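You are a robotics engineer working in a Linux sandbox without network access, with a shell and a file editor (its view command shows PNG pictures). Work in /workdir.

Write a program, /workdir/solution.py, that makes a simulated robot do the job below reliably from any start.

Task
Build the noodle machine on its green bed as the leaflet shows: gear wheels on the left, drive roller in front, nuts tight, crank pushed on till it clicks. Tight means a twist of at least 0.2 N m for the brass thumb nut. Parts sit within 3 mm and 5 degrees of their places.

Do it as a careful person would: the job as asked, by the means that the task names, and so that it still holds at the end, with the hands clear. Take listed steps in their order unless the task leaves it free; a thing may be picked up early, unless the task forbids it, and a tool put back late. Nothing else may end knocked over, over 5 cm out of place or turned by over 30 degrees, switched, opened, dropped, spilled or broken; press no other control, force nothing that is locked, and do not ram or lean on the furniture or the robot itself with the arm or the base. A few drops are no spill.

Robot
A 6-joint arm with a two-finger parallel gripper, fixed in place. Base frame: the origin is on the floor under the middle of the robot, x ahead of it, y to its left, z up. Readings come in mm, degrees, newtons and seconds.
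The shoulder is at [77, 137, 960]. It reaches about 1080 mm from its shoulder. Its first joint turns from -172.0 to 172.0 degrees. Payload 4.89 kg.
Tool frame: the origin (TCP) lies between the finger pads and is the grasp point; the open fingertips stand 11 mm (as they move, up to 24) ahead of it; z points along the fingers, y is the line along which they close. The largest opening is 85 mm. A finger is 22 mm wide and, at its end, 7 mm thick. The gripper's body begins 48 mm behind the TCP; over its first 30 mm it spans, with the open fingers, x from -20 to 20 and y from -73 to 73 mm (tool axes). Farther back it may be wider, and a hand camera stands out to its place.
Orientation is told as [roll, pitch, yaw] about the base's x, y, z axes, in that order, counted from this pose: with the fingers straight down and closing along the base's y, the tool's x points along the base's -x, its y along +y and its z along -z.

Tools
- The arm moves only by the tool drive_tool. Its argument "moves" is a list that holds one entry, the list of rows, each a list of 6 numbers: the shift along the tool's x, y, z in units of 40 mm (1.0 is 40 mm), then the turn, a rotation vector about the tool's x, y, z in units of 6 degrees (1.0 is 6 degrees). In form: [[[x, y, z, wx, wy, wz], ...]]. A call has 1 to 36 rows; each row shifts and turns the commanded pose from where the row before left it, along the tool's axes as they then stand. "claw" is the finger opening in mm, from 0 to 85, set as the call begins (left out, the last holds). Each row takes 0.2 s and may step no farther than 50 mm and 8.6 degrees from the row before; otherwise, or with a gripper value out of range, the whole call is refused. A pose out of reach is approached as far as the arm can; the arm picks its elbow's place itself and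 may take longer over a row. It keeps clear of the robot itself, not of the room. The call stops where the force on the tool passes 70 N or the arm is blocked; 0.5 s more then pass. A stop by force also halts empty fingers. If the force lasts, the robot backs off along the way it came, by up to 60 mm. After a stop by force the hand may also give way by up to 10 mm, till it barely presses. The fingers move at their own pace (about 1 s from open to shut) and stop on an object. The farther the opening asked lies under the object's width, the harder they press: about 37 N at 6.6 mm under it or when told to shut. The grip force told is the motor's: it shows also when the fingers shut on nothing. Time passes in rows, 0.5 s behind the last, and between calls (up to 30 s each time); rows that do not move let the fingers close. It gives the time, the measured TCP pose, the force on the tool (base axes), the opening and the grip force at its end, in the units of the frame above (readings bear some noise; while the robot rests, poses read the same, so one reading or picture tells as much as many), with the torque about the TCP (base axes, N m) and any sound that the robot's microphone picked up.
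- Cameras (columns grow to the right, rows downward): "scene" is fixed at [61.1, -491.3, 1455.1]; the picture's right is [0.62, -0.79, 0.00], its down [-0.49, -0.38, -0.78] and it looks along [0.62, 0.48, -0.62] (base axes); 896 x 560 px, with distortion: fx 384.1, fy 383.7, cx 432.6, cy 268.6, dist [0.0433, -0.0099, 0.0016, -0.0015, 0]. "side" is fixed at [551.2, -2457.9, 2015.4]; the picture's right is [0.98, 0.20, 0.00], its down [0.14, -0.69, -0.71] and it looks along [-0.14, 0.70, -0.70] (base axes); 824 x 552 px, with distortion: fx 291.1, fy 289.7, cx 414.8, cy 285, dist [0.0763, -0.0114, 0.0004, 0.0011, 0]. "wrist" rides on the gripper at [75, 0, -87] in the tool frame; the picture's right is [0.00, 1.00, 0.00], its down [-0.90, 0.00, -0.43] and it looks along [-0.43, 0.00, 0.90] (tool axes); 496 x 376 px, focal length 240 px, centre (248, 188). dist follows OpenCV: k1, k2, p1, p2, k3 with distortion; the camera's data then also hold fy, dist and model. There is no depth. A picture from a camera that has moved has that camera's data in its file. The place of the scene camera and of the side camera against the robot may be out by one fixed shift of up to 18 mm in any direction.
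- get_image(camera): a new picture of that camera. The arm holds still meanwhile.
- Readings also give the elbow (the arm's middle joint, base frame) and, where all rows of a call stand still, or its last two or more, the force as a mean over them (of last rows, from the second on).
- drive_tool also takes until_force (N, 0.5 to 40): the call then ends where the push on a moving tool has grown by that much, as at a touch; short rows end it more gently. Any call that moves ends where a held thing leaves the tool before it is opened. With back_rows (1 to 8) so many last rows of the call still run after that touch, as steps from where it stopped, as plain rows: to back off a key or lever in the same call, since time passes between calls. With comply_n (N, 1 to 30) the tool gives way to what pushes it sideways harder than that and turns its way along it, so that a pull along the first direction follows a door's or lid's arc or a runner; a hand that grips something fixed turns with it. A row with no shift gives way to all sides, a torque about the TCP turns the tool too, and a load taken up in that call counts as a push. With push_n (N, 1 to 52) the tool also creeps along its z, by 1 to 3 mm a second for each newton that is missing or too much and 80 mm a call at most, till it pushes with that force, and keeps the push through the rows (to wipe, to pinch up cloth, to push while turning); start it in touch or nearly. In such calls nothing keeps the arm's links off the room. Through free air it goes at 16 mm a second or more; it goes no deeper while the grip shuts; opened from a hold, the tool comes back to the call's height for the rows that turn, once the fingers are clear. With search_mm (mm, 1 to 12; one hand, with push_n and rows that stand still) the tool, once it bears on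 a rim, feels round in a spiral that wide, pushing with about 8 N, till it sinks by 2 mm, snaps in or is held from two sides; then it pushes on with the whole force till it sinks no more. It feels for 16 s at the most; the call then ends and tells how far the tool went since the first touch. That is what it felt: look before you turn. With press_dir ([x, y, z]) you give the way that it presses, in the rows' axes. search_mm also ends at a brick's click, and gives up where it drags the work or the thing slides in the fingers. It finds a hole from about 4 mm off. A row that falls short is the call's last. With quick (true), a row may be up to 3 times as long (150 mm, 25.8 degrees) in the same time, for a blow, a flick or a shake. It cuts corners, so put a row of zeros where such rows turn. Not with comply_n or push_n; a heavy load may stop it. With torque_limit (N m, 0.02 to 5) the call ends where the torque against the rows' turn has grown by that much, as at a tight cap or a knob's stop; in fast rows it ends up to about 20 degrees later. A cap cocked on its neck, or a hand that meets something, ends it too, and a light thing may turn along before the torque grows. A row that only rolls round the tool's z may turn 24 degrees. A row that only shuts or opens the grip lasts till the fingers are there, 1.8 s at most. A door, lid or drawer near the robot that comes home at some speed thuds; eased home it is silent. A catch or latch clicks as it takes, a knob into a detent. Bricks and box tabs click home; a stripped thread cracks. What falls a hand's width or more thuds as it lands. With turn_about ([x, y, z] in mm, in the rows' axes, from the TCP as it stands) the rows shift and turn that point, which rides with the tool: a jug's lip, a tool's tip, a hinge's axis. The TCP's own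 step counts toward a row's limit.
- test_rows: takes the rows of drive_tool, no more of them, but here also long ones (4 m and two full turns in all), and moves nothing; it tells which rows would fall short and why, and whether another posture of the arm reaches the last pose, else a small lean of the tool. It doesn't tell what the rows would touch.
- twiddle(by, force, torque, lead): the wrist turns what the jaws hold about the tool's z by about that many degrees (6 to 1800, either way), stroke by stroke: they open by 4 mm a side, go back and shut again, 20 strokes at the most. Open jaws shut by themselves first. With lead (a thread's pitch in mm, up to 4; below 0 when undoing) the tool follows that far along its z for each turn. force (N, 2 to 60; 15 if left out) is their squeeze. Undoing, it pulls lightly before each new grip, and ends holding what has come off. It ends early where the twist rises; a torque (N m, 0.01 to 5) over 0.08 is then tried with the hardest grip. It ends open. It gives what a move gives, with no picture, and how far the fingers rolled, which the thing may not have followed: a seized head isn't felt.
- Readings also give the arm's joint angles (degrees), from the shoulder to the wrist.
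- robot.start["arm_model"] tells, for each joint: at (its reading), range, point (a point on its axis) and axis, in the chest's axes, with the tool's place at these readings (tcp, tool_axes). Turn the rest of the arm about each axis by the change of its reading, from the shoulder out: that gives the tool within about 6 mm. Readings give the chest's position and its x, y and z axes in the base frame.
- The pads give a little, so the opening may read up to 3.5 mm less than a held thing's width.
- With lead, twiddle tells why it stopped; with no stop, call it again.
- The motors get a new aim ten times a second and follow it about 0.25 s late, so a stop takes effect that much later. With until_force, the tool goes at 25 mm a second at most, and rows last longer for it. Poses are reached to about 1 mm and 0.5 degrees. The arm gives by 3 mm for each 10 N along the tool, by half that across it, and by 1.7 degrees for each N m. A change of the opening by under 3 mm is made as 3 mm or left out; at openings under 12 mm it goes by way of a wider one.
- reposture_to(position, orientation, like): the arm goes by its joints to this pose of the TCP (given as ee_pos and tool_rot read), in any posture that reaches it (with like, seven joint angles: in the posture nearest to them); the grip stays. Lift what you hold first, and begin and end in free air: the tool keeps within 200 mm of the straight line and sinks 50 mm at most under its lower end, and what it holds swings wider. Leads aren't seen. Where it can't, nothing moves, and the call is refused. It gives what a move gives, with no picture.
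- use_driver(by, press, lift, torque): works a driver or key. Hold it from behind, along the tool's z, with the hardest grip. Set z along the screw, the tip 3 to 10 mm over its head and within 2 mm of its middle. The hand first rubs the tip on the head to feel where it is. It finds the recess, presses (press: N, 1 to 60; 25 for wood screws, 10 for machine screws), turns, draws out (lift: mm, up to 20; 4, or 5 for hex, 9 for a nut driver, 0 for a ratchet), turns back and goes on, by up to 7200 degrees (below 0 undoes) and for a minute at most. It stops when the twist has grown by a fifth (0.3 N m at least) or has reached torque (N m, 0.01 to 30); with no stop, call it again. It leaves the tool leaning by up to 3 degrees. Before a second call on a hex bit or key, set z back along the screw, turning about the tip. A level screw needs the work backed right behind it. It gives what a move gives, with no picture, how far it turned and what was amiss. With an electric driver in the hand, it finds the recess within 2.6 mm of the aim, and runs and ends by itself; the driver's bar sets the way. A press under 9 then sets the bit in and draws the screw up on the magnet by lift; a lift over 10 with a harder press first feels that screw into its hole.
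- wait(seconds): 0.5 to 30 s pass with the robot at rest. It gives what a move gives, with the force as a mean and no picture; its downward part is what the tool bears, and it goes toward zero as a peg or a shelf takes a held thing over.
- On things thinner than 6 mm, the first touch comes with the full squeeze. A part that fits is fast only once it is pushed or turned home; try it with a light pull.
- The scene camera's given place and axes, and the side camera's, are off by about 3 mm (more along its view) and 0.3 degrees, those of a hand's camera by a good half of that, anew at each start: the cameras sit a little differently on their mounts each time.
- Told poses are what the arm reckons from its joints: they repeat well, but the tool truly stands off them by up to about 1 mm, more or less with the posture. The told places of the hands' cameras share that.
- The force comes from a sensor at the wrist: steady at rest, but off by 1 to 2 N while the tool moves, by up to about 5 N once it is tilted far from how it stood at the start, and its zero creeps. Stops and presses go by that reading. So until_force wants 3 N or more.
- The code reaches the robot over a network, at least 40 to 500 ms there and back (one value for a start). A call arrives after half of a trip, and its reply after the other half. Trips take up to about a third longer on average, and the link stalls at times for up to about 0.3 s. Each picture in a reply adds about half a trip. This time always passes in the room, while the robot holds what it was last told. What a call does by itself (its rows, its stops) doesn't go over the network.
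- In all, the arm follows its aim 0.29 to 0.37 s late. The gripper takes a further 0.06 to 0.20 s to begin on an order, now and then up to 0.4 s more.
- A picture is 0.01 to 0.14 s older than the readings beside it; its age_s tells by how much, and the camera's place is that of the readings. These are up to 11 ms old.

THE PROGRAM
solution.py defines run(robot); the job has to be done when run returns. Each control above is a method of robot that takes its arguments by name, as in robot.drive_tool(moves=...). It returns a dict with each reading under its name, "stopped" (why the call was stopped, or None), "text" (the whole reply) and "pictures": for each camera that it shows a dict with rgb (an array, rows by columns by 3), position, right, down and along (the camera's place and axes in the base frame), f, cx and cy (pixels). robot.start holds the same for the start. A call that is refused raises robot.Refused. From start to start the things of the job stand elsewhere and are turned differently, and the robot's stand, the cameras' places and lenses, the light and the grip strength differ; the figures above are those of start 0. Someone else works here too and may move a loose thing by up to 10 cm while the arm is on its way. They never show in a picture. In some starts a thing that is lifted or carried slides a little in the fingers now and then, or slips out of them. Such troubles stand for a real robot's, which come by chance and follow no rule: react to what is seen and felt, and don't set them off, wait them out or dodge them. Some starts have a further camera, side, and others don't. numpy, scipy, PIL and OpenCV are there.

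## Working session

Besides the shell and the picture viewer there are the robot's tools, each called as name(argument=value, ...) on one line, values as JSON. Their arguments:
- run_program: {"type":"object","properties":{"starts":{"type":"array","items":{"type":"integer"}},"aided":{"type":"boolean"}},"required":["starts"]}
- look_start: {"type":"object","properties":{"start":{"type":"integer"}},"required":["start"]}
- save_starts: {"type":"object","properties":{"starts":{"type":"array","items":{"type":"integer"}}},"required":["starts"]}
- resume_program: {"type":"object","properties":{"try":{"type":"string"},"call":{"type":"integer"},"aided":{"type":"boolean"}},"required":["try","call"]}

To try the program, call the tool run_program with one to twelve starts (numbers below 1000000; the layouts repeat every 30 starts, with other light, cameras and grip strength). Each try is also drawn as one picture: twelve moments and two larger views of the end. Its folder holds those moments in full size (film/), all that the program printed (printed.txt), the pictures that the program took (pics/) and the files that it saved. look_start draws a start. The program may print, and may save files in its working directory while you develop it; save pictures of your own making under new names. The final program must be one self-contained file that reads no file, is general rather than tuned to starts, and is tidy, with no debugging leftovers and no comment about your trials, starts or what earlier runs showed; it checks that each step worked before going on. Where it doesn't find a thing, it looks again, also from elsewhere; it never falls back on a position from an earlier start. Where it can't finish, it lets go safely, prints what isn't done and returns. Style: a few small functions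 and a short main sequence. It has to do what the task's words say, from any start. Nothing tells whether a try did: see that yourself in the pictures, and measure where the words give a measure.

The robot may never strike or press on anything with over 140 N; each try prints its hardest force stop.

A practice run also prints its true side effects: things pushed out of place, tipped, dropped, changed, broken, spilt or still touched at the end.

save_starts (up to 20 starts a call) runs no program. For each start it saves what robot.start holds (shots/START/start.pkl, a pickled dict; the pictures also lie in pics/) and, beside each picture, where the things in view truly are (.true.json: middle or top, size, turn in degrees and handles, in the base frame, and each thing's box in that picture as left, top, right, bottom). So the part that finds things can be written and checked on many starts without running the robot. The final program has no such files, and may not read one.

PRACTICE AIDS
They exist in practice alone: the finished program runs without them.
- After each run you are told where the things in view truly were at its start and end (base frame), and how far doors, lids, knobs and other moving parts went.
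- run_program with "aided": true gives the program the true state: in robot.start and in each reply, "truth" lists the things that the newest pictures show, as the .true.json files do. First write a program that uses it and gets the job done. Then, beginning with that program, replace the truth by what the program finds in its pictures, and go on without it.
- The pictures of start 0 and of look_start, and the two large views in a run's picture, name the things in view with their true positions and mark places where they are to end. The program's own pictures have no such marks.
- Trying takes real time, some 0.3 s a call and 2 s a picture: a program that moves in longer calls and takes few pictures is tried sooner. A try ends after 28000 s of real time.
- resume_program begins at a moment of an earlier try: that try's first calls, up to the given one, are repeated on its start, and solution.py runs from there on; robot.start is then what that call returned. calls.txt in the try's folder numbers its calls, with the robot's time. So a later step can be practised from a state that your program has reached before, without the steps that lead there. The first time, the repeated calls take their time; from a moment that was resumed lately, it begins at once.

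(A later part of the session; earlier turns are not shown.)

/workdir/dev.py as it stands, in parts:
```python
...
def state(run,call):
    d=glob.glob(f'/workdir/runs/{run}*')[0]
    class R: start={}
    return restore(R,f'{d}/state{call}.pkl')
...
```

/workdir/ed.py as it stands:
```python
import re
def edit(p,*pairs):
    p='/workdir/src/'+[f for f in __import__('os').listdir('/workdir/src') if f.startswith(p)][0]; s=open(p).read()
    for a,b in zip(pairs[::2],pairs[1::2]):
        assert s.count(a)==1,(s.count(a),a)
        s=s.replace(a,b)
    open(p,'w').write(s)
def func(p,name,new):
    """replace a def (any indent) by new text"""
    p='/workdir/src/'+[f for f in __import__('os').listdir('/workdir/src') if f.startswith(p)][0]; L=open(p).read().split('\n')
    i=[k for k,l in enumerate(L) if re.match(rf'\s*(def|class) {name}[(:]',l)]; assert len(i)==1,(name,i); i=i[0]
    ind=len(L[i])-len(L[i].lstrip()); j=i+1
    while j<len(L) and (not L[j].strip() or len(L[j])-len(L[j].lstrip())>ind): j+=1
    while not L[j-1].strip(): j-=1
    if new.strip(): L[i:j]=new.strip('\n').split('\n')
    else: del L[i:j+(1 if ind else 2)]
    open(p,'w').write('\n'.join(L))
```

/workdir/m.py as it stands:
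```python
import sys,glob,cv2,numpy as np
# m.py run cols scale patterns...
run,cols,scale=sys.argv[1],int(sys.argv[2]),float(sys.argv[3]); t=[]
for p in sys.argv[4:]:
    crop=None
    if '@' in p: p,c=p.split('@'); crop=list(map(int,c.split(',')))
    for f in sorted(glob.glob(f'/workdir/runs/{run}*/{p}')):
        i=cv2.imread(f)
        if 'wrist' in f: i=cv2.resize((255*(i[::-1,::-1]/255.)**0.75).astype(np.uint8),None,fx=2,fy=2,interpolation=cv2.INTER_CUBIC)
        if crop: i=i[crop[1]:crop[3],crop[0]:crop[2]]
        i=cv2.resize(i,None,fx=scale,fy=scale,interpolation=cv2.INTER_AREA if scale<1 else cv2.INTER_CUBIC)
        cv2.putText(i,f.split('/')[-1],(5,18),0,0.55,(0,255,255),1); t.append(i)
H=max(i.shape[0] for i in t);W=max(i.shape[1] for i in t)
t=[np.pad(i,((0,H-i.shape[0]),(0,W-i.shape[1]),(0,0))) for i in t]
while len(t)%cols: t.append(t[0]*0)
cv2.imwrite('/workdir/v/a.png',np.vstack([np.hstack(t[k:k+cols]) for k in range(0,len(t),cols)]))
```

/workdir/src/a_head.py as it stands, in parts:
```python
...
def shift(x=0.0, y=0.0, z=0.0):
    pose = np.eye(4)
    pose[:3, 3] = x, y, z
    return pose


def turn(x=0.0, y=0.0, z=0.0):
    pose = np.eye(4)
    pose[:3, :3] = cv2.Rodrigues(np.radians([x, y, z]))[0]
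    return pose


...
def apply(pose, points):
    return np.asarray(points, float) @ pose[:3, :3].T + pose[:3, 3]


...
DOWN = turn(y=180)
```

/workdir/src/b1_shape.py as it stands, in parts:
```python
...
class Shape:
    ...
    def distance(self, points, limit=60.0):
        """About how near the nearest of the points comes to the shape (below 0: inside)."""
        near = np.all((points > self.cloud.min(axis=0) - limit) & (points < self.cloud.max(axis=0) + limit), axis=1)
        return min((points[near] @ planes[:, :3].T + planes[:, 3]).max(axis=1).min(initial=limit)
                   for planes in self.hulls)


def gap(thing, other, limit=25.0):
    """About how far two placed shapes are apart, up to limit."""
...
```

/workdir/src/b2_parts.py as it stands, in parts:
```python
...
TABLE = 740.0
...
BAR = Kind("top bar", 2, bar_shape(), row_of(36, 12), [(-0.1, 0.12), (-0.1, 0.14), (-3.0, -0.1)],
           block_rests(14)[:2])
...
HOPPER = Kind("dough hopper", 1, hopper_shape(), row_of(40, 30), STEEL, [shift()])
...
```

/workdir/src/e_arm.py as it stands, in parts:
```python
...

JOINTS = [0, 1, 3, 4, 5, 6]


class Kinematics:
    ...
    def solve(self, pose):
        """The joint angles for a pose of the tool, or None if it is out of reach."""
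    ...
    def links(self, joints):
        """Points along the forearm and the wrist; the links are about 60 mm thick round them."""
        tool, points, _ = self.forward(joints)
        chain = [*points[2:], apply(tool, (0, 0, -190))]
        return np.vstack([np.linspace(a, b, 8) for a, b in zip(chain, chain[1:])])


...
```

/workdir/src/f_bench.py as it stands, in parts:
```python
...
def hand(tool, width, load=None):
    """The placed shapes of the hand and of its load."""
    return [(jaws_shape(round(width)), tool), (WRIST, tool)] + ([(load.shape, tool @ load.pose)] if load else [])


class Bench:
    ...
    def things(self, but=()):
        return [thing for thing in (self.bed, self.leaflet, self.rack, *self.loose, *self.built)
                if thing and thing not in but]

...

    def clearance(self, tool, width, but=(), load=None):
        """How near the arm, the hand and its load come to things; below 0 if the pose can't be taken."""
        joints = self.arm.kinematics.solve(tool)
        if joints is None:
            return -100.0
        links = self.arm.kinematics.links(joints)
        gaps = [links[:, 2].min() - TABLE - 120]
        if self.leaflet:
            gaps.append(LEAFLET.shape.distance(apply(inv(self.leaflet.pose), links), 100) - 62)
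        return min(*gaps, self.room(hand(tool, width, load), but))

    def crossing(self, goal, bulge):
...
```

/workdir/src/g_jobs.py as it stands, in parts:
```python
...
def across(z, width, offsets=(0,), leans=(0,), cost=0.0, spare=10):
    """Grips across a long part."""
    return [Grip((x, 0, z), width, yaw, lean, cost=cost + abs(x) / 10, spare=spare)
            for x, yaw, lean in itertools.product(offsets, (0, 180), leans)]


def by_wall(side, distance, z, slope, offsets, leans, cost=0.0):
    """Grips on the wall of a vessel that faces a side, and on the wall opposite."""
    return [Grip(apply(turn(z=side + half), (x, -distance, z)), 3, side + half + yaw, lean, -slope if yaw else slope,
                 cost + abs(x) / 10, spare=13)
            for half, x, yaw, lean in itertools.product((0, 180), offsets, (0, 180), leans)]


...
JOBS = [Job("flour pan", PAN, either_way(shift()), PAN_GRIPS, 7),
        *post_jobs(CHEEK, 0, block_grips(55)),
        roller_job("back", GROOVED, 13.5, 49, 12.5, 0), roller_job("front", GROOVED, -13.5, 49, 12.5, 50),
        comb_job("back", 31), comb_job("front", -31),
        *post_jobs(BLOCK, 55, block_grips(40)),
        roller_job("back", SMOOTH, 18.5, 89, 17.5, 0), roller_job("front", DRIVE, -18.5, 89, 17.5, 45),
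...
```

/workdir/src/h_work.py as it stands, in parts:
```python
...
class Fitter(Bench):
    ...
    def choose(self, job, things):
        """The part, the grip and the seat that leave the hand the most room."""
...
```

run_program(starts=[7,8,9,10,11,12,13,14,15,16,17,18])

```text
start 7: the program ran to its end; ended at 42 s after 24 calls; force stops 0; side effects: none; picture: runs/024_start7/film.png
truly, at the start (base frame, mm): flour pan middle [737.0, -167.0, 751.0], turned -53.0 degrees; side cheek middle [424.0, -121.0, 768.0], turned 138.0 degrees; bearing block middle [467.0, 12.0, 760.0], turned -146.0 degrees; top bar middle [407.0, -181.0, 752.0], turned -41.0 degrees; side cheek middle [657.0, -250.0, 768.0], turned -56.0 degrees; bearing block middle [550.0, -238.0, 760.0], turned -37.0 degrees; top bar middle [537.0, -295.0, 752.0], turned -49.0 degrees; noodle comb middle [740.0, 242.0, 773.0], turned -147.0 degrees; noodle comb middle [758.0, 215.0, 773.0], turned -147.0 degrees; grooved roller middle [783.0, 185.0, 780.0], turned -57.0 degrees; grooved roller middle [807.0, 147.0, 780.0], turned -57.0 degrees; long drive roller middle [828.0, 100.0, 780.0], turned -57.0 degrees; short smooth roller middle [864.0, 61.0, 780.0], turned -57.0 degrees; dough hopper middle [944.0, 6.0, 760.0], turned -133.0 degrees; brass thumb nut middle [355.0, -201.0, 748.0], turned -127.0 degrees; brass thumb nut middle [377.0, -252.0, 748.0], turned -151.0 degrees
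truly, at the end (base frame, mm): flour pan middle [737.0, -167.0, 751.0], turned -53.0 degrees; side cheek middle [424.0, -121.0, 768.0], turned 138.0 degrees; bearing block middle [467.0, 12.0, 760.0], turned -146.0 degrees; top bar middle [407.0, -181.0, 752.0], turned -41.0 degrees; side cheek middle [657.0, -250.0, 768.0], turned -56.0 degrees; bearing block middle [550.0, -238.0, 760.0], turned -37.0 degrees; top bar middle [537.0, -295.0, 752.0], turned -49.0 degrees; noodle comb middle [740.0, 242.0, 773.0], turned -147.0 degrees; noodle comb middle [758.0, 215.0, 773.0], turned -147.0 degrees; grooved roller middle [783.0, 185.0, 780.0], turned -57.0 degrees; grooved roller middle [807.0, 147.0, 780.0], turned -57.0 degrees; long drive roller middle [828.0, 100.0, 780.0], turned -57.0 degrees; short smooth roller middle [864.0, 61.0, 780.0], turned -57.0 degrees; dough hopper middle [944.0, 6.0, 760.0], turned -133.0 degrees; brass thumb nut middle [355.0, -201.0, 748.0], turned -127.0 degrees; brass thumb nut middle [377.0, -252.0, 748.0], turned -151.0 degrees
[] True
real 117

start 8: the program ran to its end; ended at 46 s after 24 calls; force stops 0; side effects: none; picture: runs/024_start8/film.png
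truly, at the start (base frame, mm): flour pan middle [627.0, 220.0, 751.0], turned -175.0 degrees; side cheek middle [349.0, 79.0, 768.0], turned -1.0 degrees; bearing block middle [405.0, 31.0, 760.0], turned -3.0 degrees; top bar middle [412.0, -32.0, 752.0], turned -172.0 degrees; side cheek middle [549.0, 61.0, 768.0], turned -4.0 degrees; bearing block middle [558.0, -27.0, 760.0], turned 2.0 degrees; top bar middle [677.0, 18.0, 752.0], turned -97.0 degrees; noodle comb middle [412.0, 479.0, 773.0], turned -105.0 degrees; noodle comb middle [443.0, 471.0, 773.0], turned -105.0 degrees; grooved roller middle [482.0, 465.0, 780.0], turned -15.0 degrees; grooved roller middle [526.0, 453.0, 780.0], turned -15.0 degrees; long drive roller middle [572.0, 432.0, 780.0], turned -15.0 degrees; short smooth roller middle [625.0, 427.0, 780.0], turned -15.0 degrees; dough hopper middle [770.0, 477.0, 760.0], turned 71.0 degrees; brass thumb nut middle [393.0, -91.0, 748.0], turned -96.0 degrees; brass thumb nut middle [441.0, -83.0, 748.0], turned -74.0 degrees
truly, at the end (base frame, mm): flour pan middle [627.0, 220.0, 751.0], turned -175.0 degrees; side cheek middle [349.0, 79.0, 768.0], turned -1.0 degrees; bearing block middle [405.0, 31.0, 760.0], turned -3.0 degrees; top bar middle [412.0, -32.0, 752.0], turned -172.0 degrees; side cheek middle [549.0, 61.0, 768.0], turned -4.0 degrees; bearing block middle [558.0, -27.0, 760.0], turned 2.0 degrees; top bar middle [677.0, 18.0, 752.0], turned -97.0 degrees; noodle comb middle [412.0, 479.0, 773.0], turned -105.0 degrees; noodle comb middle [443.0, 471.0, 773.0], turned -105.0 degrees; grooved roller middle [482.0, 465.0, 780.0], turned -15.0 degrees; grooved roller middle [526.0, 453.0, 780.0], turned -15.0 degrees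; long drive roller middle [572.0, 432.0, 780.0], turned -15.0 degrees; short smooth roller middle [625.0, 427.0, 780.0], turned -15.0 degrees; dough hopper middle [770.0, 477.0, 760.0], turned 71.0 degrees; brass thumb nut middle [393.0, -91.0, 748.0], turned -96.0 degrees; brass thumb nut middle [441.0, -83.0, 748.0], turned -74.0 degrees
[] True
real 118

start 9: the program ran to its end; ended at 44 s after 24 calls; force stops 0; side effects: none; picture: runs/024_start9/film.png
truly, at the start (base frame, mm): flour pan middle [828.0, -203.0, 751.0], turned -47.0 degrees; side cheek middle [548.0, -81.0, 768.0], turned -134.0 degrees; bearing block middle [548.0, -217.0, 760.0], turned -38.0 degrees; top bar middle [474.0, -208.0, 752.0], turned -48.0 degrees; side cheek middle [694.0, -262.0, 768.0], turned 146.0 degrees; bearing block middle [658.0, -337.0, 760.0], turned -37.0 degrees; top bar middle [611.0, -367.0, 752.0], turned -53.0 degrees; noodle comb middle [770.0, 110.0, 773.0], turned -128.0 degrees; noodle comb middle [796.0, 90.0, 773.0], turned -128.0 degrees; grooved roller middle [829.0, 70.0, 780.0], turned -38.0 degrees; grooved roller middle [865.0, 42.0, 780.0], turned -38.0 degrees; long drive roller middle [899.0, 4.0, 780.0], turned -38.0 degrees; short smooth roller middle [946.0, -22.0, 780.0], turned -38.0 degrees; dough hopper middle [1064.0, -101.0, 760.0], turned -130.0 degrees; brass thumb nut middle [423.0, -278.0, 748.0], turned 29.0 degrees; brass thumb nut middle [483.0, -286.0, 748.0], turned -125.0 degrees
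truly, at the end (base frame, mm): flour pan middle [828.0, -203.0, 751.0], turned -47.0 degrees; side cheek middle [548.0, -81.0, 768.0], turned -134.0 degrees; bearing block middle [548.0, -217.0, 760.0], turned -38.0 degrees; top bar middle [474.0, -208.0, 752.0], turned -48.0 degrees; side cheek middle [694.0, -262.0, 768.0], turned 146.0 degrees; bearing block middle [658.0, -337.0, 760.0], turned -37.0 degrees; top bar middle [611.0, -367.0, 752.0], turned -53.0 degrees; noodle comb middle [770.0, 110.0, 773.0], turned -128.0 degrees; noodle comb middle [796.0, 90.0, 773.0], turned -128.0 degrees; grooved roller middle [829.0, 70.0, 780.0], turned -38.0 degrees; grooved roller middle [865.0, 42.0, 780.0], turned -38.0 degrees; long drive roller middle [899.0, 4.0, 780.0], turned -38.0 degrees; short smooth roller middle [946.0, -22.0, 780.0], turned -38.0 degrees; dough hopper middle [1064.0, -101.0, 760.0], turned -130.0 degrees; brass thumb nut middle [423.0, -278.0, 748.0], turned 29.0 degrees; brass thumb nut middle [483.0, -286.0, 748.0], turned -125.0 degrees
[] True
real 118

start 10: the program ran to its end; ended at 50 s after 24 calls; force stops 0; side effects: none; picture: runs/024_start10/film.png
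truly, at the start (base frame, mm): flour pan middle [690.0, -264.0, 751.0], turned -44.0 degrees; side cheek middle [325.0, -191.0, 768.0], turned -128.0 degrees; bearing block middle [392.0, -286.0, 760.0], turned -53.0 degrees; top bar middle [358.0, -341.0, 752.0], turned -51.0 degrees; side cheek middle [434.0, -251.0, 768.0], turned -53.0 degrees; bearing block middle [521.0, -375.0, 760.0], turned 17.0 degrees; top bar middle [462.0, -442.0, 752.0], turned -46.0 degrees; noodle comb middle [629.0, 32.0, 773.0], turned -116.0 degrees; noodle comb middle [658.0, 18.0, 773.0], turned -116.0 degrees; grooved roller middle [696.0, 5.0, 780.0], turned -26.0 degrees; grooved roller middle [736.0, -14.0, 780.0], turned -26.0 degrees; long drive roller middle [777.0, -44.0, 780.0], turned -26.0 degrees; short smooth roller middle [829.0, -59.0, 780.0], turned -26.0 degrees; dough hopper middle [896.0, -191.0, 760.0], turned -133.0 degrees; brass thumb nut middle [247.0, -285.0, 748.0], turned -136.0 degrees; brass thumb nut middle [283.0, -357.0, 748.0], turned -55.0 degrees
truly, at the end (base frame, mm): flour pan middle [690.0, -264.0, 751.0], turned -44.0 degrees; side cheek middle [325.0, -191.0, 768.0], turned -128.0 degrees; bearing block middle [392.0, -286.0, 760.0], turned -53.0 degrees; top bar middle [358.0, -341.0, 752.0], turned -51.0 degrees; side cheek middle [434.0, -251.0, 768.0], turned -53.0 degrees; bearing block middle [521.0, -375.0, 760.0], turned 17.0 degrees; top bar middle [462.0, -442.0, 752.0], turned -46.0 degrees; noodle comb middle [629.0, 32.0, 773.0], turned -116.0 degrees; noodle comb middle [658.0, 18.0, 773.0], turned -116.0 degrees; grooved roller middle [696.0, 5.0, 780.0], turned -26.0 degrees; grooved roller middle [736.0, -14.0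, 780.0], turned -26.0 degrees; long drive roller middle [777.0, -44.0, 780.0], turned -26.0 degrees; short smooth roller middle [829.0, -59.0, 780.0], turned -26.0 degrees; dough hopper middle [896.0, -191.0, 760.0], turned -133.0 degrees; brass thumb nut middle [247.0, -285.0, 748.0], turned -136.0 degrees; brass thumb nut middle [283.0, -357.0, 748.0], turned -55.0 degrees
[] True
real 133

start 11: the program ran to its end; ended at 46 s after 24 calls; force stops 0; side effects: none; picture: runs/024_start11/film.png
truly, at the start (base frame, mm): flour pan middle [616.0, 288.0, 751.0], turned -167.0 degrees; side cheek middle [315.0, 308.0, 768.0], turned -75.0 degrees; bearing block middle [315.0, -30.0, 760.0], turned -111.0 degrees; top bar middle [441.0, 2.0, 752.0], turned -3.0 degrees; side cheek middle [627.0, 134.0, 768.0], turned -3.0 degrees; bearing block middle [313.0, 165.0, 760.0], turned 72.0 degrees; top bar middle [476.0, 68.0, 752.0], turned 1.0 degrees; noodle comb middle [368.0, 541.0, 773.0], turned -90.0 degrees; noodle comb middle [400.0, 540.0, 773.0], turned -90.0 degrees; grooved roller middle [439.0, 545.0, 780.0], turned 0.0 degrees; grooved roller middle [484.0, 545.0, 780.0], turned 0.0 degrees; long drive roller middle [534.0, 536.0, 780.0], turned 0.0 degrees; short smooth roller middle [587.0, 545.0, 780.0], turned 0.0 degrees; dough hopper middle [815.0, 508.0, 760.0], turned -167.0 degrees; brass thumb nut middle [393.0, -46.0, 748.0], turned -76.0 degrees; brass thumb nut middle [452.0, -57.0, 748.0], turned -103.0 degrees
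truly, at the end (base frame, mm): flour pan middle [616.0, 288.0, 751.0], turned -167.0 degrees; side cheek middle [315.0, 308.0, 768.0], turned -75.0 degrees; bearing block middle [315.0, -30.0, 760.0], turned -111.0 degrees; top bar middle [441.0, 2.0, 752.0], turned -3.0 degrees; side cheek middle [627.0, 134.0, 768.0], turned -3.0 degrees; bearing block middle [313.0, 165.0, 760.0], turned 72.0 degrees; top bar middle [476.0, 68.0, 752.0], turned 1.0 degrees; noodle comb middle [368.0, 541.0, 773.0], turned -90.0 degrees; noodle comb middle [400.0, 540.0, 773.0], turned -90.0 degrees; grooved roller middle [439.0, 545.0, 780.0], turned 0.0 degrees; grooved roller middle [484.0, 545.0, 780.0], turned 0.0 degrees; long drive roller middle [534.0, 536.0, 780.0], turned 0.0 degrees; short smooth roller middle [587.0, 545.0, 780.0], turned 0.0 degrees; dough hopper middle [815.0, 508.0, 760.0], turned -167.0 degrees; brass thumb nut middle [393.0, -46.0, 748.0], turned -76.0 degrees; brass thumb nut middle [452.0, -57.0, 748.0], turned -103.0 degrees
[] True
real 123

start 12: the program ran to its end; ended at 41 s after 24 calls; force stops 0; side effects: none; picture: runs/024_start12/film.png
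truly, at the start (base frame, mm): flour pan middle [762.0, -268.0, 751.0], turned 126.0 degrees; side cheek middle [444.0, -349.0, 768.0], turned -71.0 degrees; bearing block middle [411.0, -169.0, 760.0], turned 38.0 degrees; top bar middle [478.0, -238.0, 752.0], turned 145.0 degrees; side cheek middle [593.0, -379.0, 768.0], turned 153.0 degrees; bearing block middle [678.0, -354.0, 760.0], turned -53.0 degrees; top bar middle [564.0, -434.0, 752.0], turned -48.0 degrees; noodle comb middle [732.0, 80.0, 773.0], turned -144.0 degrees; noodle comb middle [751.0, 54.0, 773.0], turned -144.0 degrees; grooved roller middle [778.0, 25.0, 780.0], turned -54.0 degrees; grooved roller middle [804.0, -11.0, 780.0], turned -54.0 degrees; long drive roller middle [827.0, -57.0, 780.0], turned -54.0 degrees; short smooth roller middle [865.0, -95.0, 780.0], turned -54.0 degrees; dough hopper middle [1037.0, -161.0, 760.0], turned 121.0 degrees; brass thumb nut middle [312.0, -321.0, 748.0], turned -164.0 degrees; brass thumb nut middle [364.0, -251.0, 748.0], turned -127.0 degrees
truly, at the end (base frame, mm): flour pan middle [762.0, -268.0, 751.0], turned 126.0 degrees; side cheek middle [444.0, -349.0, 768.0], turned -71.0 degrees; bearing block middle [411.0, -169.0, 760.0], turned 38.0 degrees; top bar middle [478.0, -238.0, 752.0], turned 145.0 degrees; side cheek middle [593.0, -379.0, 768.0], turned 153.0 degrees; bearing block middle [678.0, -354.0, 760.0], turned -53.0 degrees; top bar middle [564.0, -434.0, 752.0], turned -48.0 degrees; noodle comb middle [732.0, 80.0, 773.0], turned -144.0 degrees; noodle comb middle [751.0, 54.0, 773.0], turned -144.0 degrees; grooved roller middle [778.0, 25.0, 780.0], turned -54.0 degrees; grooved roller middle [804.0, -11.0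, 780.0], turned -54.0 degrees; long drive roller middle [827.0, -57.0, 780.0], turned -54.0 degrees; short smooth roller middle [865.0, -95.0, 780.0], turned -54.0 degrees; dough hopper middle [1037.0, -161.0, 760.0], turned 121.0 degrees; brass thumb nut middle [312.0, -321.0, 748.0], turned -164.0 degrees; brass thumb nut middle [364.0, -251.0, 748.0], turned -127.0 degrees
[] True
real 130

start 13: the program ran to its end; ended at 50 s after 24 calls; force stops 0; side effects: none; picture: runs/024_start13/film.png
truly, at the start (base frame, mm): flour pan middle [626.0, 319.0, 751.0], turned 159.0 degrees; side cheek middle [333.0, 292.0, 768.0], turned -50.0 degrees; bearing block middle [397.0, 118.0, 760.0], turned -53.0 degrees; top bar middle [308.0, 67.0, 752.0], turned -71.0 degrees; side cheek middle [592.0, 181.0, 768.0], turned -173.0 degrees; bearing block middle [629.0, 123.0, 760.0], turned -175.0 degrees; top bar middle [544.0, 71.0, 752.0], turned -1.0 degrees; noodle comb middle [413.0, 550.0, 773.0], turned -95.0 degrees; noodle comb middle [445.0, 547.0, 773.0], turned -95.0 degrees; grooved roller middle [484.0, 548.0, 780.0], turned -5.0 degrees; grooved roller middle [529.0, 544.0, 780.0], turned -5.0 degrees; long drive roller middle [578.0, 531.0, 780.0], turned -5.0 degrees; short smooth roller middle [632.0, 535.0, 780.0], turned -5.0 degrees; dough hopper middle [786.0, 543.0, 760.0], turned 178.0 degrees; brass thumb nut middle [371.0, 28.0, 748.0], turned 111.0 degrees; brass thumb nut middle [389.0, -22.0, 748.0], turned -90.0 degrees
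truly, at the end (base frame, mm): flour pan middle [626.0, 319.0, 751.0], turned 159.0 degrees; side cheek middle [333.0, 292.0, 768.0], turned -50.0 degrees; bearing block middle [397.0, 118.0, 760.0], turned -53.0 degrees; top bar middle [308.0, 67.0, 752.0], turned -71.0 degrees; side cheek middle [592.0, 181.0, 768.0], turned -173.0 degrees; bearing block middle [629.0, 123.0, 760.0], turned -175.0 degrees; top bar middle [544.0, 71.0, 752.0], turned -1.0 degrees; noodle comb middle [413.0, 550.0, 773.0], turned -95.0 degrees; noodle comb middle [445.0, 547.0, 773.0], turned -95.0 degrees; grooved roller middle [484.0, 548.0, 780.0], turned -5.0 degrees; grooved roller middle [529.0, 544.0, 780.0], turned -5.0 degrees; long drive roller middle [578.0, 531.0, 780.0], turned -5.0 degrees; short smooth roller middle [632.0, 535.0, 780.0], turned -5.0 degrees; dough hopper middle [786.0, 543.0, 760.0], turned 178.0 degrees; brass thumb nut middle [371.0, 28.0, 748.0], turned 111.0 degrees; brass thumb nut middle [389.0, -22.0, 748.0], turned -90.0 degrees
[] True
real 120

start 14: the program ran to its end; ended at 47 s after 24 calls; force stops 0; side effects: none; picture: runs/024_start14/film.png
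truly, at the start (base frame, mm): flour pan middle [721.0, -173.0, 751.0], turned -48.0 degrees; side cheek middle [555.0, -277.0, 768.0], turned -37.0 degrees; bearing block middle [430.0, -201.0, 760.0], turned -42.0 degrees; top bar middle [287.0, -169.0, 752.0], turned -156.0 degrees; side cheek middle [444.0, -18.0, 768.0], turned -119.0 degrees; bearing block middle [647.0, -261.0, 760.0], turned 120.0 degrees; top bar middle [526.0, -360.0, 752.0], turned -42.0 degrees; noodle comb middle [670.0, 129.0, 773.0], turned -124.0 degrees; noodle comb middle [696.0, 111.0, 773.0], turned -124.0 degrees; grooved roller middle [731.0, 92.0, 780.0], turned -34.0 degrees; grooved roller middle [769.0, 67.0, 780.0], turned -34.0 degrees; long drive roller middle [805.0, 32.0, 780.0], turned -34.0 degrees; short smooth roller middle [854.0, 9.0, 780.0], turned -34.0 degrees; dough hopper middle [937.0, -100.0, 760.0], turned -50.0 degrees; brass thumb nut middle [447.0, -283.0, 748.0], turned -137.0 degrees; brass thumb nut middle [362.0, -224.0, 748.0], turned -151.0 degrees
truly, at the end (base frame, mm): flour pan middle [721.0, -173.0, 751.0], turned -48.0 degrees; side cheek middle [555.0, -277.0, 768.0], turned -37.0 degrees; bearing block middle [430.0, -201.0, 760.0], turned -42.0 degrees; top bar middle [287.0, -169.0, 752.0], turned -156.0 degrees; side cheek middle [444.0, -18.0, 768.0], turned -119.0 degrees; bearing block middle [647.0, -261.0, 760.0], turned 120.0 degrees; top bar middle [526.0, -360.0, 752.0], turned -42.0 degrees; noodle comb middle [670.0, 129.0, 773.0], turned -124.0 degrees; noodle comb middle [696.0, 111.0, 773.0], turned -124.0 degrees; grooved roller middle [731.0, 92.0, 780.0], turned -34.0 degrees; grooved roller middle [769.0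, 67.0, 780.0], turned -34.0 degrees; long drive roller middle [805.0, 32.0, 780.0], turned -34.0 degrees; short smooth roller middle [854.0, 9.0, 780.0], turned -34.0 degrees; dough hopper middle [937.0, -100.0, 760.0], turned -50.0 degrees; brass thumb nut middle [447.0, -283.0, 748.0], turned -137.0 degrees; brass thumb nut middle [362.0, -224.0, 748.0], turned -151.0 degrees
[] True
real 125

start 15: the program ran to its end; ended at 46 s after 24 calls; force stops 0; side effects: none; picture: runs/024_start15/film.png
truly, at the start (base frame, mm): flour pan middle [695.0, -341.0, 751.0], turned -42.0 degrees; side cheek middle [271.0, -290.0, 768.0], turned -128.0 degrees; bearing block middle [418.0, -335.0, 760.0], turned 62.0 degrees; top bar middle [352.0, -402.0, 752.0], turned -45.0 degrees; side cheek middle [545.0, -424.0, 768.0], turned -45.0 degrees; bearing block middle [508.0, -517.0, 760.0], turned 1.0 degrees; top bar middle [384.0, -203.0, 752.0], turned -113.0 degrees; noodle comb middle [697.0, -66.0, 773.0], turned -130.0 degrees; noodle comb middle [722.0, -86.0, 773.0], turned -130.0 degrees; grooved roller middle [755.0, -108.0, 780.0], turned -40.0 degrees; grooved roller middle [789.0, -137.0, 780.0], turned -40.0 degrees; long drive roller middle [822.0, -176.0, 780.0], turned -40.0 degrees; short smooth roller middle [868.0, -204.0, 780.0], turned -40.0 degrees; dough hopper middle [968.0, -329.0, 760.0], turned -139.0 degrees; brass thumb nut middle [239.0, -394.0, 748.0], turned -170.0 degrees; brass thumb nut middle [447.0, -405.0, 748.0], turned -57.0 degrees
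truly, at the end (base frame, mm): flour pan middle [695.0, -341.0, 751.0], turned -42.0 degrees; side cheek middle [271.0, -290.0, 768.0], turned -128.0 degrees; bearing block middle [418.0, -335.0, 760.0], turned 62.0 degrees; top bar middle [352.0, -402.0, 752.0], turned -45.0 degrees; side cheek middle [545.0, -424.0, 768.0], turned -45.0 degrees; bearing block middle [508.0, -517.0, 760.0], turned 1.0 degrees; top bar middle [384.0, -203.0, 752.0], turned -113.0 degrees; noodle comb middle [697.0, -66.0, 773.0], turned -130.0 degrees; noodle comb middle [722.0, -86.0, 773.0], turned -130.0 degrees; grooved roller middle [755.0, -108.0, 780.0], turned -40.0 degrees; grooved roller middle [789.0, -137.0, 780.0], turned -40.0 degrees; long drive roller middle [822.0, -176.0, 780.0], turned -40.0 degrees; short smooth roller middle [868.0, -204.0, 780.0], turned -40.0 degrees; dough hopper middle [968.0, -329.0, 760.0], turned -139.0 degrees; brass thumb nut middle [239.0, -394.0, 748.0], turned -170.0 degrees; brass thumb nut middle [447.0, -405.0, 748.0], turned -57.0 degrees
[] True
real 118

start 16: the program ran to its end; ended at 44 s after 24 calls; force stops 0; side effects: none; picture: runs/024_start16/film.png
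truly, at the start (base frame, mm): flour pan middle [713.0, -264.0, 751.0], turned -57.0 degrees; side cheek middle [492.0, -17.0, 768.0], turned -167.0 degrees; bearing block middle [348.0, -228.0, 760.0], turned -42.0 degrees; top bar middle [349.0, -337.0, 752.0], turned -46.0 degrees; side cheek middle [550.0, -316.0, 768.0], turned 159.0 degrees; bearing block middle [519.0, -420.0, 760.0], turned -33.0 degrees; top bar middle [468.0, -437.0, 752.0], turned -45.0 degrees; noodle comb middle [629.0, 79.0, 773.0], turned -134.0 degrees; noodle comb middle [652.0, 57.0, 773.0], turned -134.0 degrees; grooved roller middle [684.0, 33.0, 780.0], turned -44.0 degrees; grooved roller middle [716.0, 2.0, 780.0], turned -44.0 degrees; long drive roller middle [747.0, -39.0, 780.0], turned -44.0 degrees; short smooth roller middle [791.0, -69.0, 780.0], turned -44.0 degrees; dough hopper middle [951.0, -185.0, 760.0], turned 87.0 degrees; brass thumb nut middle [268.0, -347.0, 748.0], turned -148.0 degrees; brass thumb nut middle [314.0, -374.0, 748.0], turned -138.0 degrees
truly, at the end (base frame, mm): flour pan middle [713.0, -264.0, 751.0], turned -57.0 degrees; side cheek middle [492.0, -17.0, 768.0], turned -167.0 degrees; bearing block middle [348.0, -228.0, 760.0], turned -42.0 degrees; top bar middle [349.0, -337.0, 752.0], turned -46.0 degrees; side cheek middle [550.0, -316.0, 768.0], turned 159.0 degrees; bearing block middle [519.0, -420.0, 760.0], turned -33.0 degrees; top bar middle [468.0, -437.0, 752.0], turned -45.0 degrees; noodle comb middle [629.0, 79.0, 773.0], turned -134.0 degrees; noodle comb middle [652.0, 57.0, 773.0], turned -134.0 degrees; grooved roller middle [684.0, 33.0, 780.0], turned -44.0 degrees; grooved roller middle [716.0, 2.0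, 780.0], turned -44.0 degrees; long drive roller middle [747.0, -39.0, 780.0], turned -44.0 degrees; short smooth roller middle [791.0, -69.0, 780.0], turned -44.0 degrees; dough hopper middle [951.0, -185.0, 760.0], turned 87.0 degrees; brass thumb nut middle [268.0, -347.0, 748.0], turned -148.0 degrees; brass thumb nut middle [314.0, -374.0, 748.0], turned -138.0 degrees
[] True
real 119

start 17: the program ran to its end; ended at 42 s after 24 calls; force stops 0; side effects: none; picture: runs/024_start17/film.png
truly, at the start (base frame, mm): flour pan middle [736.0, -224.0, 751.0], turned -49.0 degrees; side cheek middle [474.0, -214.0, 768.0], turned -50.0 degrees; bearing block middle [412.0, -296.0, 760.0], turned 87.0 degrees; top bar middle [502.0, -30.0, 752.0], turned 90.0 degrees; side cheek middle [598.0, -328.0, 768.0], turned -38.0 degrees; bearing block middle [545.0, -366.0, 760.0], turned -29.0 degrees; top bar middle [333.0, -205.0, 752.0], turned 54.0 degrees; noodle comb middle [733.0, 86.0, 773.0], turned -133.0 degrees; noodle comb middle [757.0, 64.0, 773.0], turned -133.0 degrees; grooved roller middle [789.0, 41.0, 780.0], turned -43.0 degrees; grooved roller middle [822.0, 11.0, 780.0], turned -43.0 degrees; long drive roller middle [853.0, -29.0, 780.0], turned -43.0 degrees; short smooth roller middle [898.0, -59.0, 780.0], turned -43.0 degrees; dough hopper middle [988.0, -148.0, 760.0], turned 3.0 degrees; brass thumb nut middle [313.0, -318.0, 748.0], turned -125.0 degrees; brass thumb nut middle [278.0, -277.0, 748.0], turned -133.0 degrees
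truly, at the end (base frame, mm): flour pan middle [736.0, -224.0, 751.0], turned -49.0 degrees; side cheek middle [474.0, -214.0, 768.0], turned -50.0 degrees; bearing block middle [412.0, -296.0, 760.0], turned 87.0 degrees; top bar middle [502.0, -30.0, 752.0], turned 90.0 degrees; side cheek middle [598.0, -328.0, 768.0], turned -38.0 degrees; bearing block middle [545.0, -366.0, 760.0], turned -29.0 degrees; top bar middle [333.0, -205.0, 752.0], turned 54.0 degrees; noodle comb middle [733.0, 86.0, 773.0], turned -133.0 degrees; noodle comb middle [757.0, 64.0, 773.0], turned -133.0 degrees; grooved roller middle [789.0, 41.0, 780.0], turned -43.0 degrees; grooved roller middle [822.0, 11.0, 780.0], turned -43.0 degrees; long drive roller middle [853.0, -29.0, 780.0], turned -43.0 degrees; short smooth roller middle [898.0, -59.0, 780.0], turned -43.0 degrees; dough hopper middle [988.0, -148.0, 760.0], turned 3.0 degrees; brass thumb nut middle [313.0, -318.0, 748.0], turned -125.0 degrees; brass thumb nut middle [278.0, -277.0, 748.0], turned -133.0 degrees
[] True
real 129

start 18: the program ran to its end; ended at 44 s after 24 calls; force stops 0; side effects: none; picture: runs/024_start18/film.png
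truly, at the start (base frame, mm): flour pan middle [729.0, -297.0, 751.0], turned -45.0 degrees; side cheek middle [295.0, -312.0, 768.0], turned -137.0 degrees; bearing block middle [431.0, -268.0, 760.0], turned -47.0 degrees; top bar middle [417.0, -393.0, 752.0], turned -50.0 degrees; side cheek middle [537.0, -374.0, 768.0], turned -163.0 degrees; bearing block middle [609.0, -485.0, 760.0], turned 55.0 degrees; top bar middle [520.0, -92.0, 752.0], turned 40.0 degrees; noodle comb middle [680.0, 58.0, 773.0], turned -141.0 degrees; noodle comb middle [700.0, 33.0, 773.0], turned -141.0 degrees; grooved roller middle [728.0, 6.0, 780.0], turned -51.0 degrees; grooved roller middle [757.0, -29.0, 780.0], turned -51.0 degrees; long drive roller middle [782.0, -74.0, 780.0], turned -51.0 degrees; short smooth roller middle [821.0, -109.0, 780.0], turned -51.0 degrees; dough hopper middle [914.0, -209.0, 760.0], turned 19.0 degrees; brass thumb nut middle [369.0, -305.0, 748.0], turned -132.0 degrees; brass thumb nut middle [354.0, -421.0, 748.0], turned -26.0 degrees
truly, at the end (base frame, mm): flour pan middle [729.0, -297.0, 751.0], turned -45.0 degrees; side cheek middle [295.0, -312.0, 768.0], turned -137.0 degrees; bearing block middle [431.0, -268.0, 760.0], turned -47.0 degrees; top bar middle [417.0, -393.0, 752.0], turned -50.0 degrees; side cheek middle [537.0, -374.0, 768.0], turned -163.0 degrees; bearing block middle [609.0, -485.0, 760.0], turned 55.0 degrees; top bar middle [520.0, -92.0, 752.0], turned 40.0 degrees; noodle comb middle [680.0, 58.0, 773.0], turned -141.0 degrees; noodle comb middle [700.0, 33.0, 773.0], turned -141.0 degrees; grooved roller middle [728.0, 6.0, 780.0], turned -51.0 degrees; grooved roller middle [757.0, -29.0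, 780.0], turned -51.0 degrees; long drive roller middle [782.0, -74.0, 780.0], turned -51.0 degrees; short smooth roller middle [821.0, -109.0, 780.0], turned -51.0 degrees; dough hopper middle [914.0, -209.0, 760.0], turned 19.0 degrees; brass thumb nut middle [369.0, -305.0, 748.0], turned -132.0 degrees; brass thumb nut middle [354.0, -421.0, 748.0], turned -26.0 degrees
[] True
real 134
```

```bash
cd /workdir && cat > d15.py <<'E'
from dev import *
b=state('023_start1',216); bar=[t for t in b.loose if t.kind is BAR][0]
print((inv(b.bed.pose)@bar.pose)[:3], )
tool=shift(359.3,337.1,771.9)@turn(z=96.6)@DOWN
for dz in (0,-5.7):
  T=shift(z=dz)@tool
  print([(t.kind.name,[round(gap(p,(t.shape,t.pose)),1) for p in hand(T,30)]) for t in b.things([bar]) if min(gap(p,(t.shape,t.pose)) for p in hand(T,30))<15])
print(apply(inv(b.bed.pose)@tool,[(0,15,23),(0,22,23),(0,-15,23),(0,-22,23),(0,67,-60),(0,-67,-60)]))
E
python3 d15.py; python3 m.py 023_start1 2 0.7 's218*' 
```

```text
[[  -0.99    0.12   -0.    -17.09]
 [  -0.12   -0.99    0.   -105.6 ]
 [  -0.      0.      1.    -14.23]]
[('green bed', [np.float64(0.8), np.float64(25.0)]), ('flour pan', [np.float64(6.9), np.float64(25.0)]), ('side cheek', [np.float64(12.0), np.float64(25.0)]), ('noodle comb', [np.float64(11.1), np.float64(25.0)]), ('bearing block', [np.float64(11.7), np.float64(14.6)]), ('long drive roller', [np.float64(1.2), np.float64(25.0)]), ('top bar', [np.float64(11.5), np.float64(14.5)])]
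[('green bed', [np.float64(0.8), np.float64(25.0)]), ('flour pan', [np.float64(6.9), np.float64(25.0)]), ('side cheek', [np.float64(11.6), np.float64(25.0)]), ('noodle comb', [np.float64(8.9), np.float64(25.0)]), ('bearing block', [np.float64(11.8), np.float64(14.6)]), ('long drive roller', [np.float64(1.2), np.float64(25.0)]), ('top bar', [np.float64(11.9), np.float64(14.5)])]
[[ -15.46 -120.78   -5.  ]
 [ -14.65 -127.73   -5.  ]
 [ -18.96  -90.98   -5.  ]
 [ -19.78  -84.03   -5.  ]
 [  -9.43 -172.42   78.01]
 [ -25.06  -39.33   78.  ]]
```

View /workdir/v/a.png

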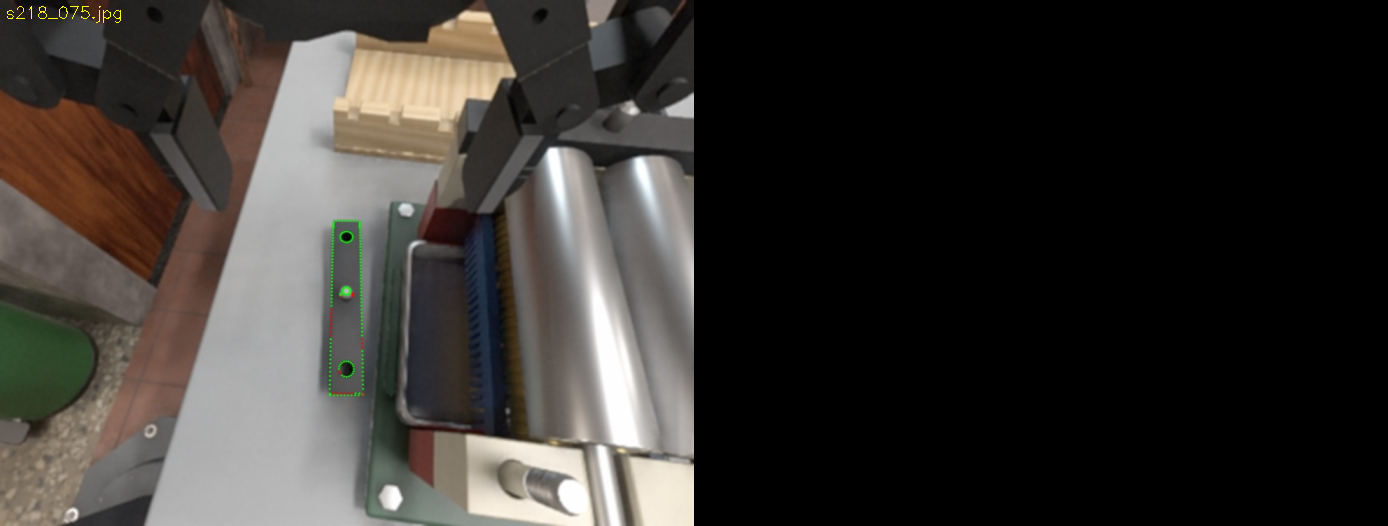

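```bash
cd /workdir && python3 - <<'E'
from ed import *
edit('e_arm','np.linspace(a, b, 8) for a, b in zip(chain','np.linspace(a, b, 16) for a, b in zip(chain',
 'the links are about 60 mm thick round them','the links are up to LINK thick round them','JOINTS = [0, 1, 3, 4, 5, 6]\n','JOINTS = [0, 1, 3, 4, 5, 6]\nLINK = 56\n')
func('f_bench','clearance','''
    def clearance(self, tool, width, but=(), load=None):
        """How near the arm, the hand and its load come to things; below 0 if the pose can't be taken."""
        joints = self.arm.kinematics.solve(tool)
        if joints is None:
            return -100.0
        links = self.arm.kinematics.links(joints)
        gaps = [links[:, 2].min() - TABLE - 60]
        gaps += [thing.shape.distance(apply(inv(thing.pose), links), 90) for thing in self.things(self.loose)]
        return min(min(gaps) - LINK, self.room(hand(tool, width, load), but))
''')
E
cat > plan.py <<'E'
from dev import *
def first(s):
    d=[d for d in glob.glob(f'runs/02[34]_start{s}')+glob.glob(f'runs/016_start{s}')][0]; c=min(int(f.split('state')[1][:-4]) for f in glob.glob(d+'/state*'))
    return state(d[5:],c)
if __name__=='__main__':
  debug=lambda *a:None
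  import dev; dev.debug=debug
  for s in map(int,sys.argv[1:]):
    b=first(s); out=[]; t0=time.time()
    for job in JOBS:
        things=[t for t in b.loose if t.kind is job.kind]
        try:
            t,g,seat=b.choose(job,things); tool=t.pose@g.tool
            room=min(b.clearance(tool@shift(z=-k),g.opening,[t])+k/20 for k in (0,40))
            if room<4.5 or g.cost>1.9: out.append(f'{job.name}: room {room:.1f} cost {g.cost:.1f} w{g.width}')
        except Trouble as e: out.append(f'{job.name}: NONE'); t,seat=things[0],job.seats[0]
        b.loose.remove(t); t.pose=b.bed.pose@seat; b.built.append(t)
    print(s,round(time.time()-t0),out,flush=True)
E
(python3 plan.py 0 1 2 3 4 5 6 7 8 > o1.txt &  python3 plan.py 9 10 11 12 13 14 15 16 17 18 > o2.txt; wait); cat o1.txt o2.txt
```

```text
9 36 ['dough hopper: room 24.6 cost 2.0 w3']
10 57 []
11 47 ['right bearing block: room 17.1 cost 2.0 w20', 'dough hopper: room 22.6 cost 2.7 w3']
12 42 ['right top bar: room 4.4 cost 0.0 w20', 'dough hopper: room 25.0 cost 2.0 w55']
13 32 ['right top bar: room 1.9 cost 3.0 w20', 'dough hopper: room 5.4 cost 2.0 w55']
14 46 []
15 48 ['dough hopper: room 24.1 cost 2.0 w3']
16 49 []
17 39 ['crank: room 3.0 cost 0.0 w8']
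18 40 []Traceback (most recent call last):
  File "/workdir/plan.py", line 13, in <module>
    t,g,seat=b.choose(job,things); tool=t.pose@g.tool
             ~~~~~~~~^^^^^^^^^^^^
  File "/workdir/src/h_work.py", line 42, in choose
    raise Trouble(f"there is no free grip on the {job.kind.name}")
dev.Trouble: there is no free grip on the flour pan

During handling of the above exception, another exception occurred:

Traceback (most recent call last):
  File "/workdir/plan.py", line 16, in <module>
    except Trouble as e: out.append(f'{job.name}: NONE'); t,seat=things[0],job.seats[0]
                                                                 ~~~~~~^^^
IndexError: list index out of range
```

```bash
cd /workdir && ls runs/0{12,13,14,15,16}_start0/state* | tr '\n' ' '; sed -i "s/runs\/016_start/runs\/012_start/" plan.py; (python3 plan.py 0 1 2 3 4 > o1.txt &  python3 plan.py 5 6 7 8 > o2.txt; wait); cat o1.txt o2.txt
```

```text
runs/012_start0/state112.pkl runs/012_start0/state24.pkl runs/012_start0/state42.pkl runs/012_start0/state57.pkl runs/012_start0/state80.pkl runs/012_start0/state95.pkl runs/013_start0/state128.pkl runs/013_start0/state143.pkl runs/013_start0/state158.pkl runs/013_start0/state175.pkl runs/013_start0/state190.pkl runs/013_start0/state206.pkl runs/013_start0/state222.pkl runs/013_start0/state238.pkl runs/016_start0/state250.pkl runs/016_start0/state265.pkl 0 33 ['dough hopper: room 24.4 cost 2.0 w3']
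1 29 ['right top bar: NONE']
2 35 ['dough hopper: room 19.3 cost 2.0 w3']
3 46 ['right bearing block: room 5.2 cost 2.0 w20', 'dough hopper: NONE']
4 42 []
5 27 ['right side cheek: room 3.7 cost 0.0 w20', 'dough hopper: room 12.0 cost 2.0 w3']
6 44 ['flour pan: room 1.7 cost 0.0 w3', 'dough hopper: room 18.4 cost 2.7 w3']
7 35 []
8 39 []ls: cannot access 'runs/014_start0/state*': No such file or directory
ls: cannot access 'runs/015_start0/state*': No such file or directory
```

```bash
cd /workdir && cat > d16.py <<'E'
from plan import *
b=state('023_start3',382); h=[t for t in b.loose if t.kind is HOPPER][0]; k=b.arm.kinematics
k.limits[2,0]=4
def test(name,g):
    tool=h.pose@g.tool; j=k.solve(tool)
    if j is None: return
    L=k.links(j); d=min(t.shape.distance(apply(inv(t.pose),L),120) for t in b.things(b.loose))
    print(name,j.round(),'links',round(d),'room',round(b.room(hand(tool,g.opening),[h]),1))
for lean in range(30,56,4):
    for off in (0,-8,8):
        for g in by_wall(90,52.3,26,0,(off,),(lean,)): test(f'end {lean} {off}',g)
    for g in across(26,55,(0,),(lean,),spare=14): test(f'across {lean}',g)
for roll in (21.5,30,35,40,45):
  for lean in (0,10,-10):
    for g in by_wall(0,20.5,26,roll,(0,),(lean,)): test(f'long {roll} {lean}',g)
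E
python3 d16.py | head -70
```

```text
end 34 0 [-21.  89.   7. 130.  92.   3.] links 42 room -10.7
end 34 -8 [-21.  84.  17. 135.  92.   3.] links 48 room -11.3
end 38 0 [-21.  84.  19. 141.  92.   3.] links 46 room -12.3
end 38 -8 [-21.  81.  25. 144.  92.   3.] links 52 room -10.3
end 38 8 [-21.  88.  11. 137.  92.   3.] links 39 room -11.3
end 42 0 [-21.  82.  25. 150.  92.   2.] links 49 room -12.3
end 42 -8 [-21.  80.  30. 152.  92.   2.] links 54 room -9.0
end 42 8 [-21.  85.  20. 147.  92.   2.] links 43 room -13.0
end 46 0 [-21.  82.  29. 157.  92.   2.] links 47 room -11.5
end 46 -8 [-21.  80.  33. 159.  92.   2.] links 44 room -9.8
end 46 8 [-14.  89.  15. 149.  97.   7.] links 32 room 20.5
end 46 8 [-21.  84.  25. 155.  92.   2.] links 42 room -14.5
end 50 0 [-14.  92.  11. 152.  98.   7.] links 21 room 16.6
end 50 0 [-21.  82.  32. 164.  93.   2.] links 35 room -10.0
end 50 -8 [-21.  80.  36. 166.  93.   2.] links 39 room -10.0
end 50 8 [-14.  88.  19. 156.  98.   7.] links 28 room 12.9
end 50 8 [-21.  84.  28. 162.  93.   2.] links 30 room -14.8
end 54 0 [-14.  91.  14. 159.  98.   6.] links 19 room 10.3
end 54 0 [-21.  83.  34. 170.  93.   2.] links 20 room -10.7
end 54 -8 [-21.  81.  37. 172.  93.   2.] links 24 room -13.1
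end 54 8 [-14.  88.  21. 163.  99.   6.] links 20 room 6.5
end 54 8 [-21.  84.  29. 168.  93.   2.] links 24 room -14.0
long 30 10 [-21.  84.  14. 129.  82. -87.] links 58 room -2.8
long 30 -10 [-21.  84.  14. 129.  82.  93.] links 58 room 1.1
long 35 0 [-18.  83.  20. 137.  94.  95.] links 71 room 14.8
long 35 0 [-18.  83.  20. 137.  94. -85.] links 71 room -6.9
long 35 10 [-21.  80.  25. 141.  82. -87.] links 64 room -2.9
long 35 -10 [-21.  80.  26. 141.  82.  93.] links 64 room 0.4
long 40 0 [-18.  81.  28. 148.  94.  95.] links 61 room 13.7
long 40 0 [-18.  81.  28. 148.  94. -85.] links 61 room -2.8
long 40 10 [-15.  86.  17. 141. 106.  98.] links 49 room 19.1
long 40 10 [-21.  79.  32. 151.  82. -87.] links 60 room -3.6
long 40 -10 [-21.  79.  32. 151.  82.  93.] links 60 room -0.9
long 40 -10 [-15.  86.  17. 141. 106. -82.] links 49 room 8.2
long 45 0 [-18.  80.  32. 157.  95.  95.] links 52 room 12.3
long 45 0 [-18.  80.  32. 157.  95. -85.] links 52 room -2.8
long 45 10 [-15.  84.  24. 151. 107.  97.] links 36 room 18.3
long 45 10 [-21.  79.  36. 160.  83. -87.] links 45 room -7.0
long 45 -10 [-21.  79.  36. 160.  83.  93.] links 45 room -1.7
long 45 -10 [-15.  84.  24. 151. 107. -83.] links 36 room 11.7
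```

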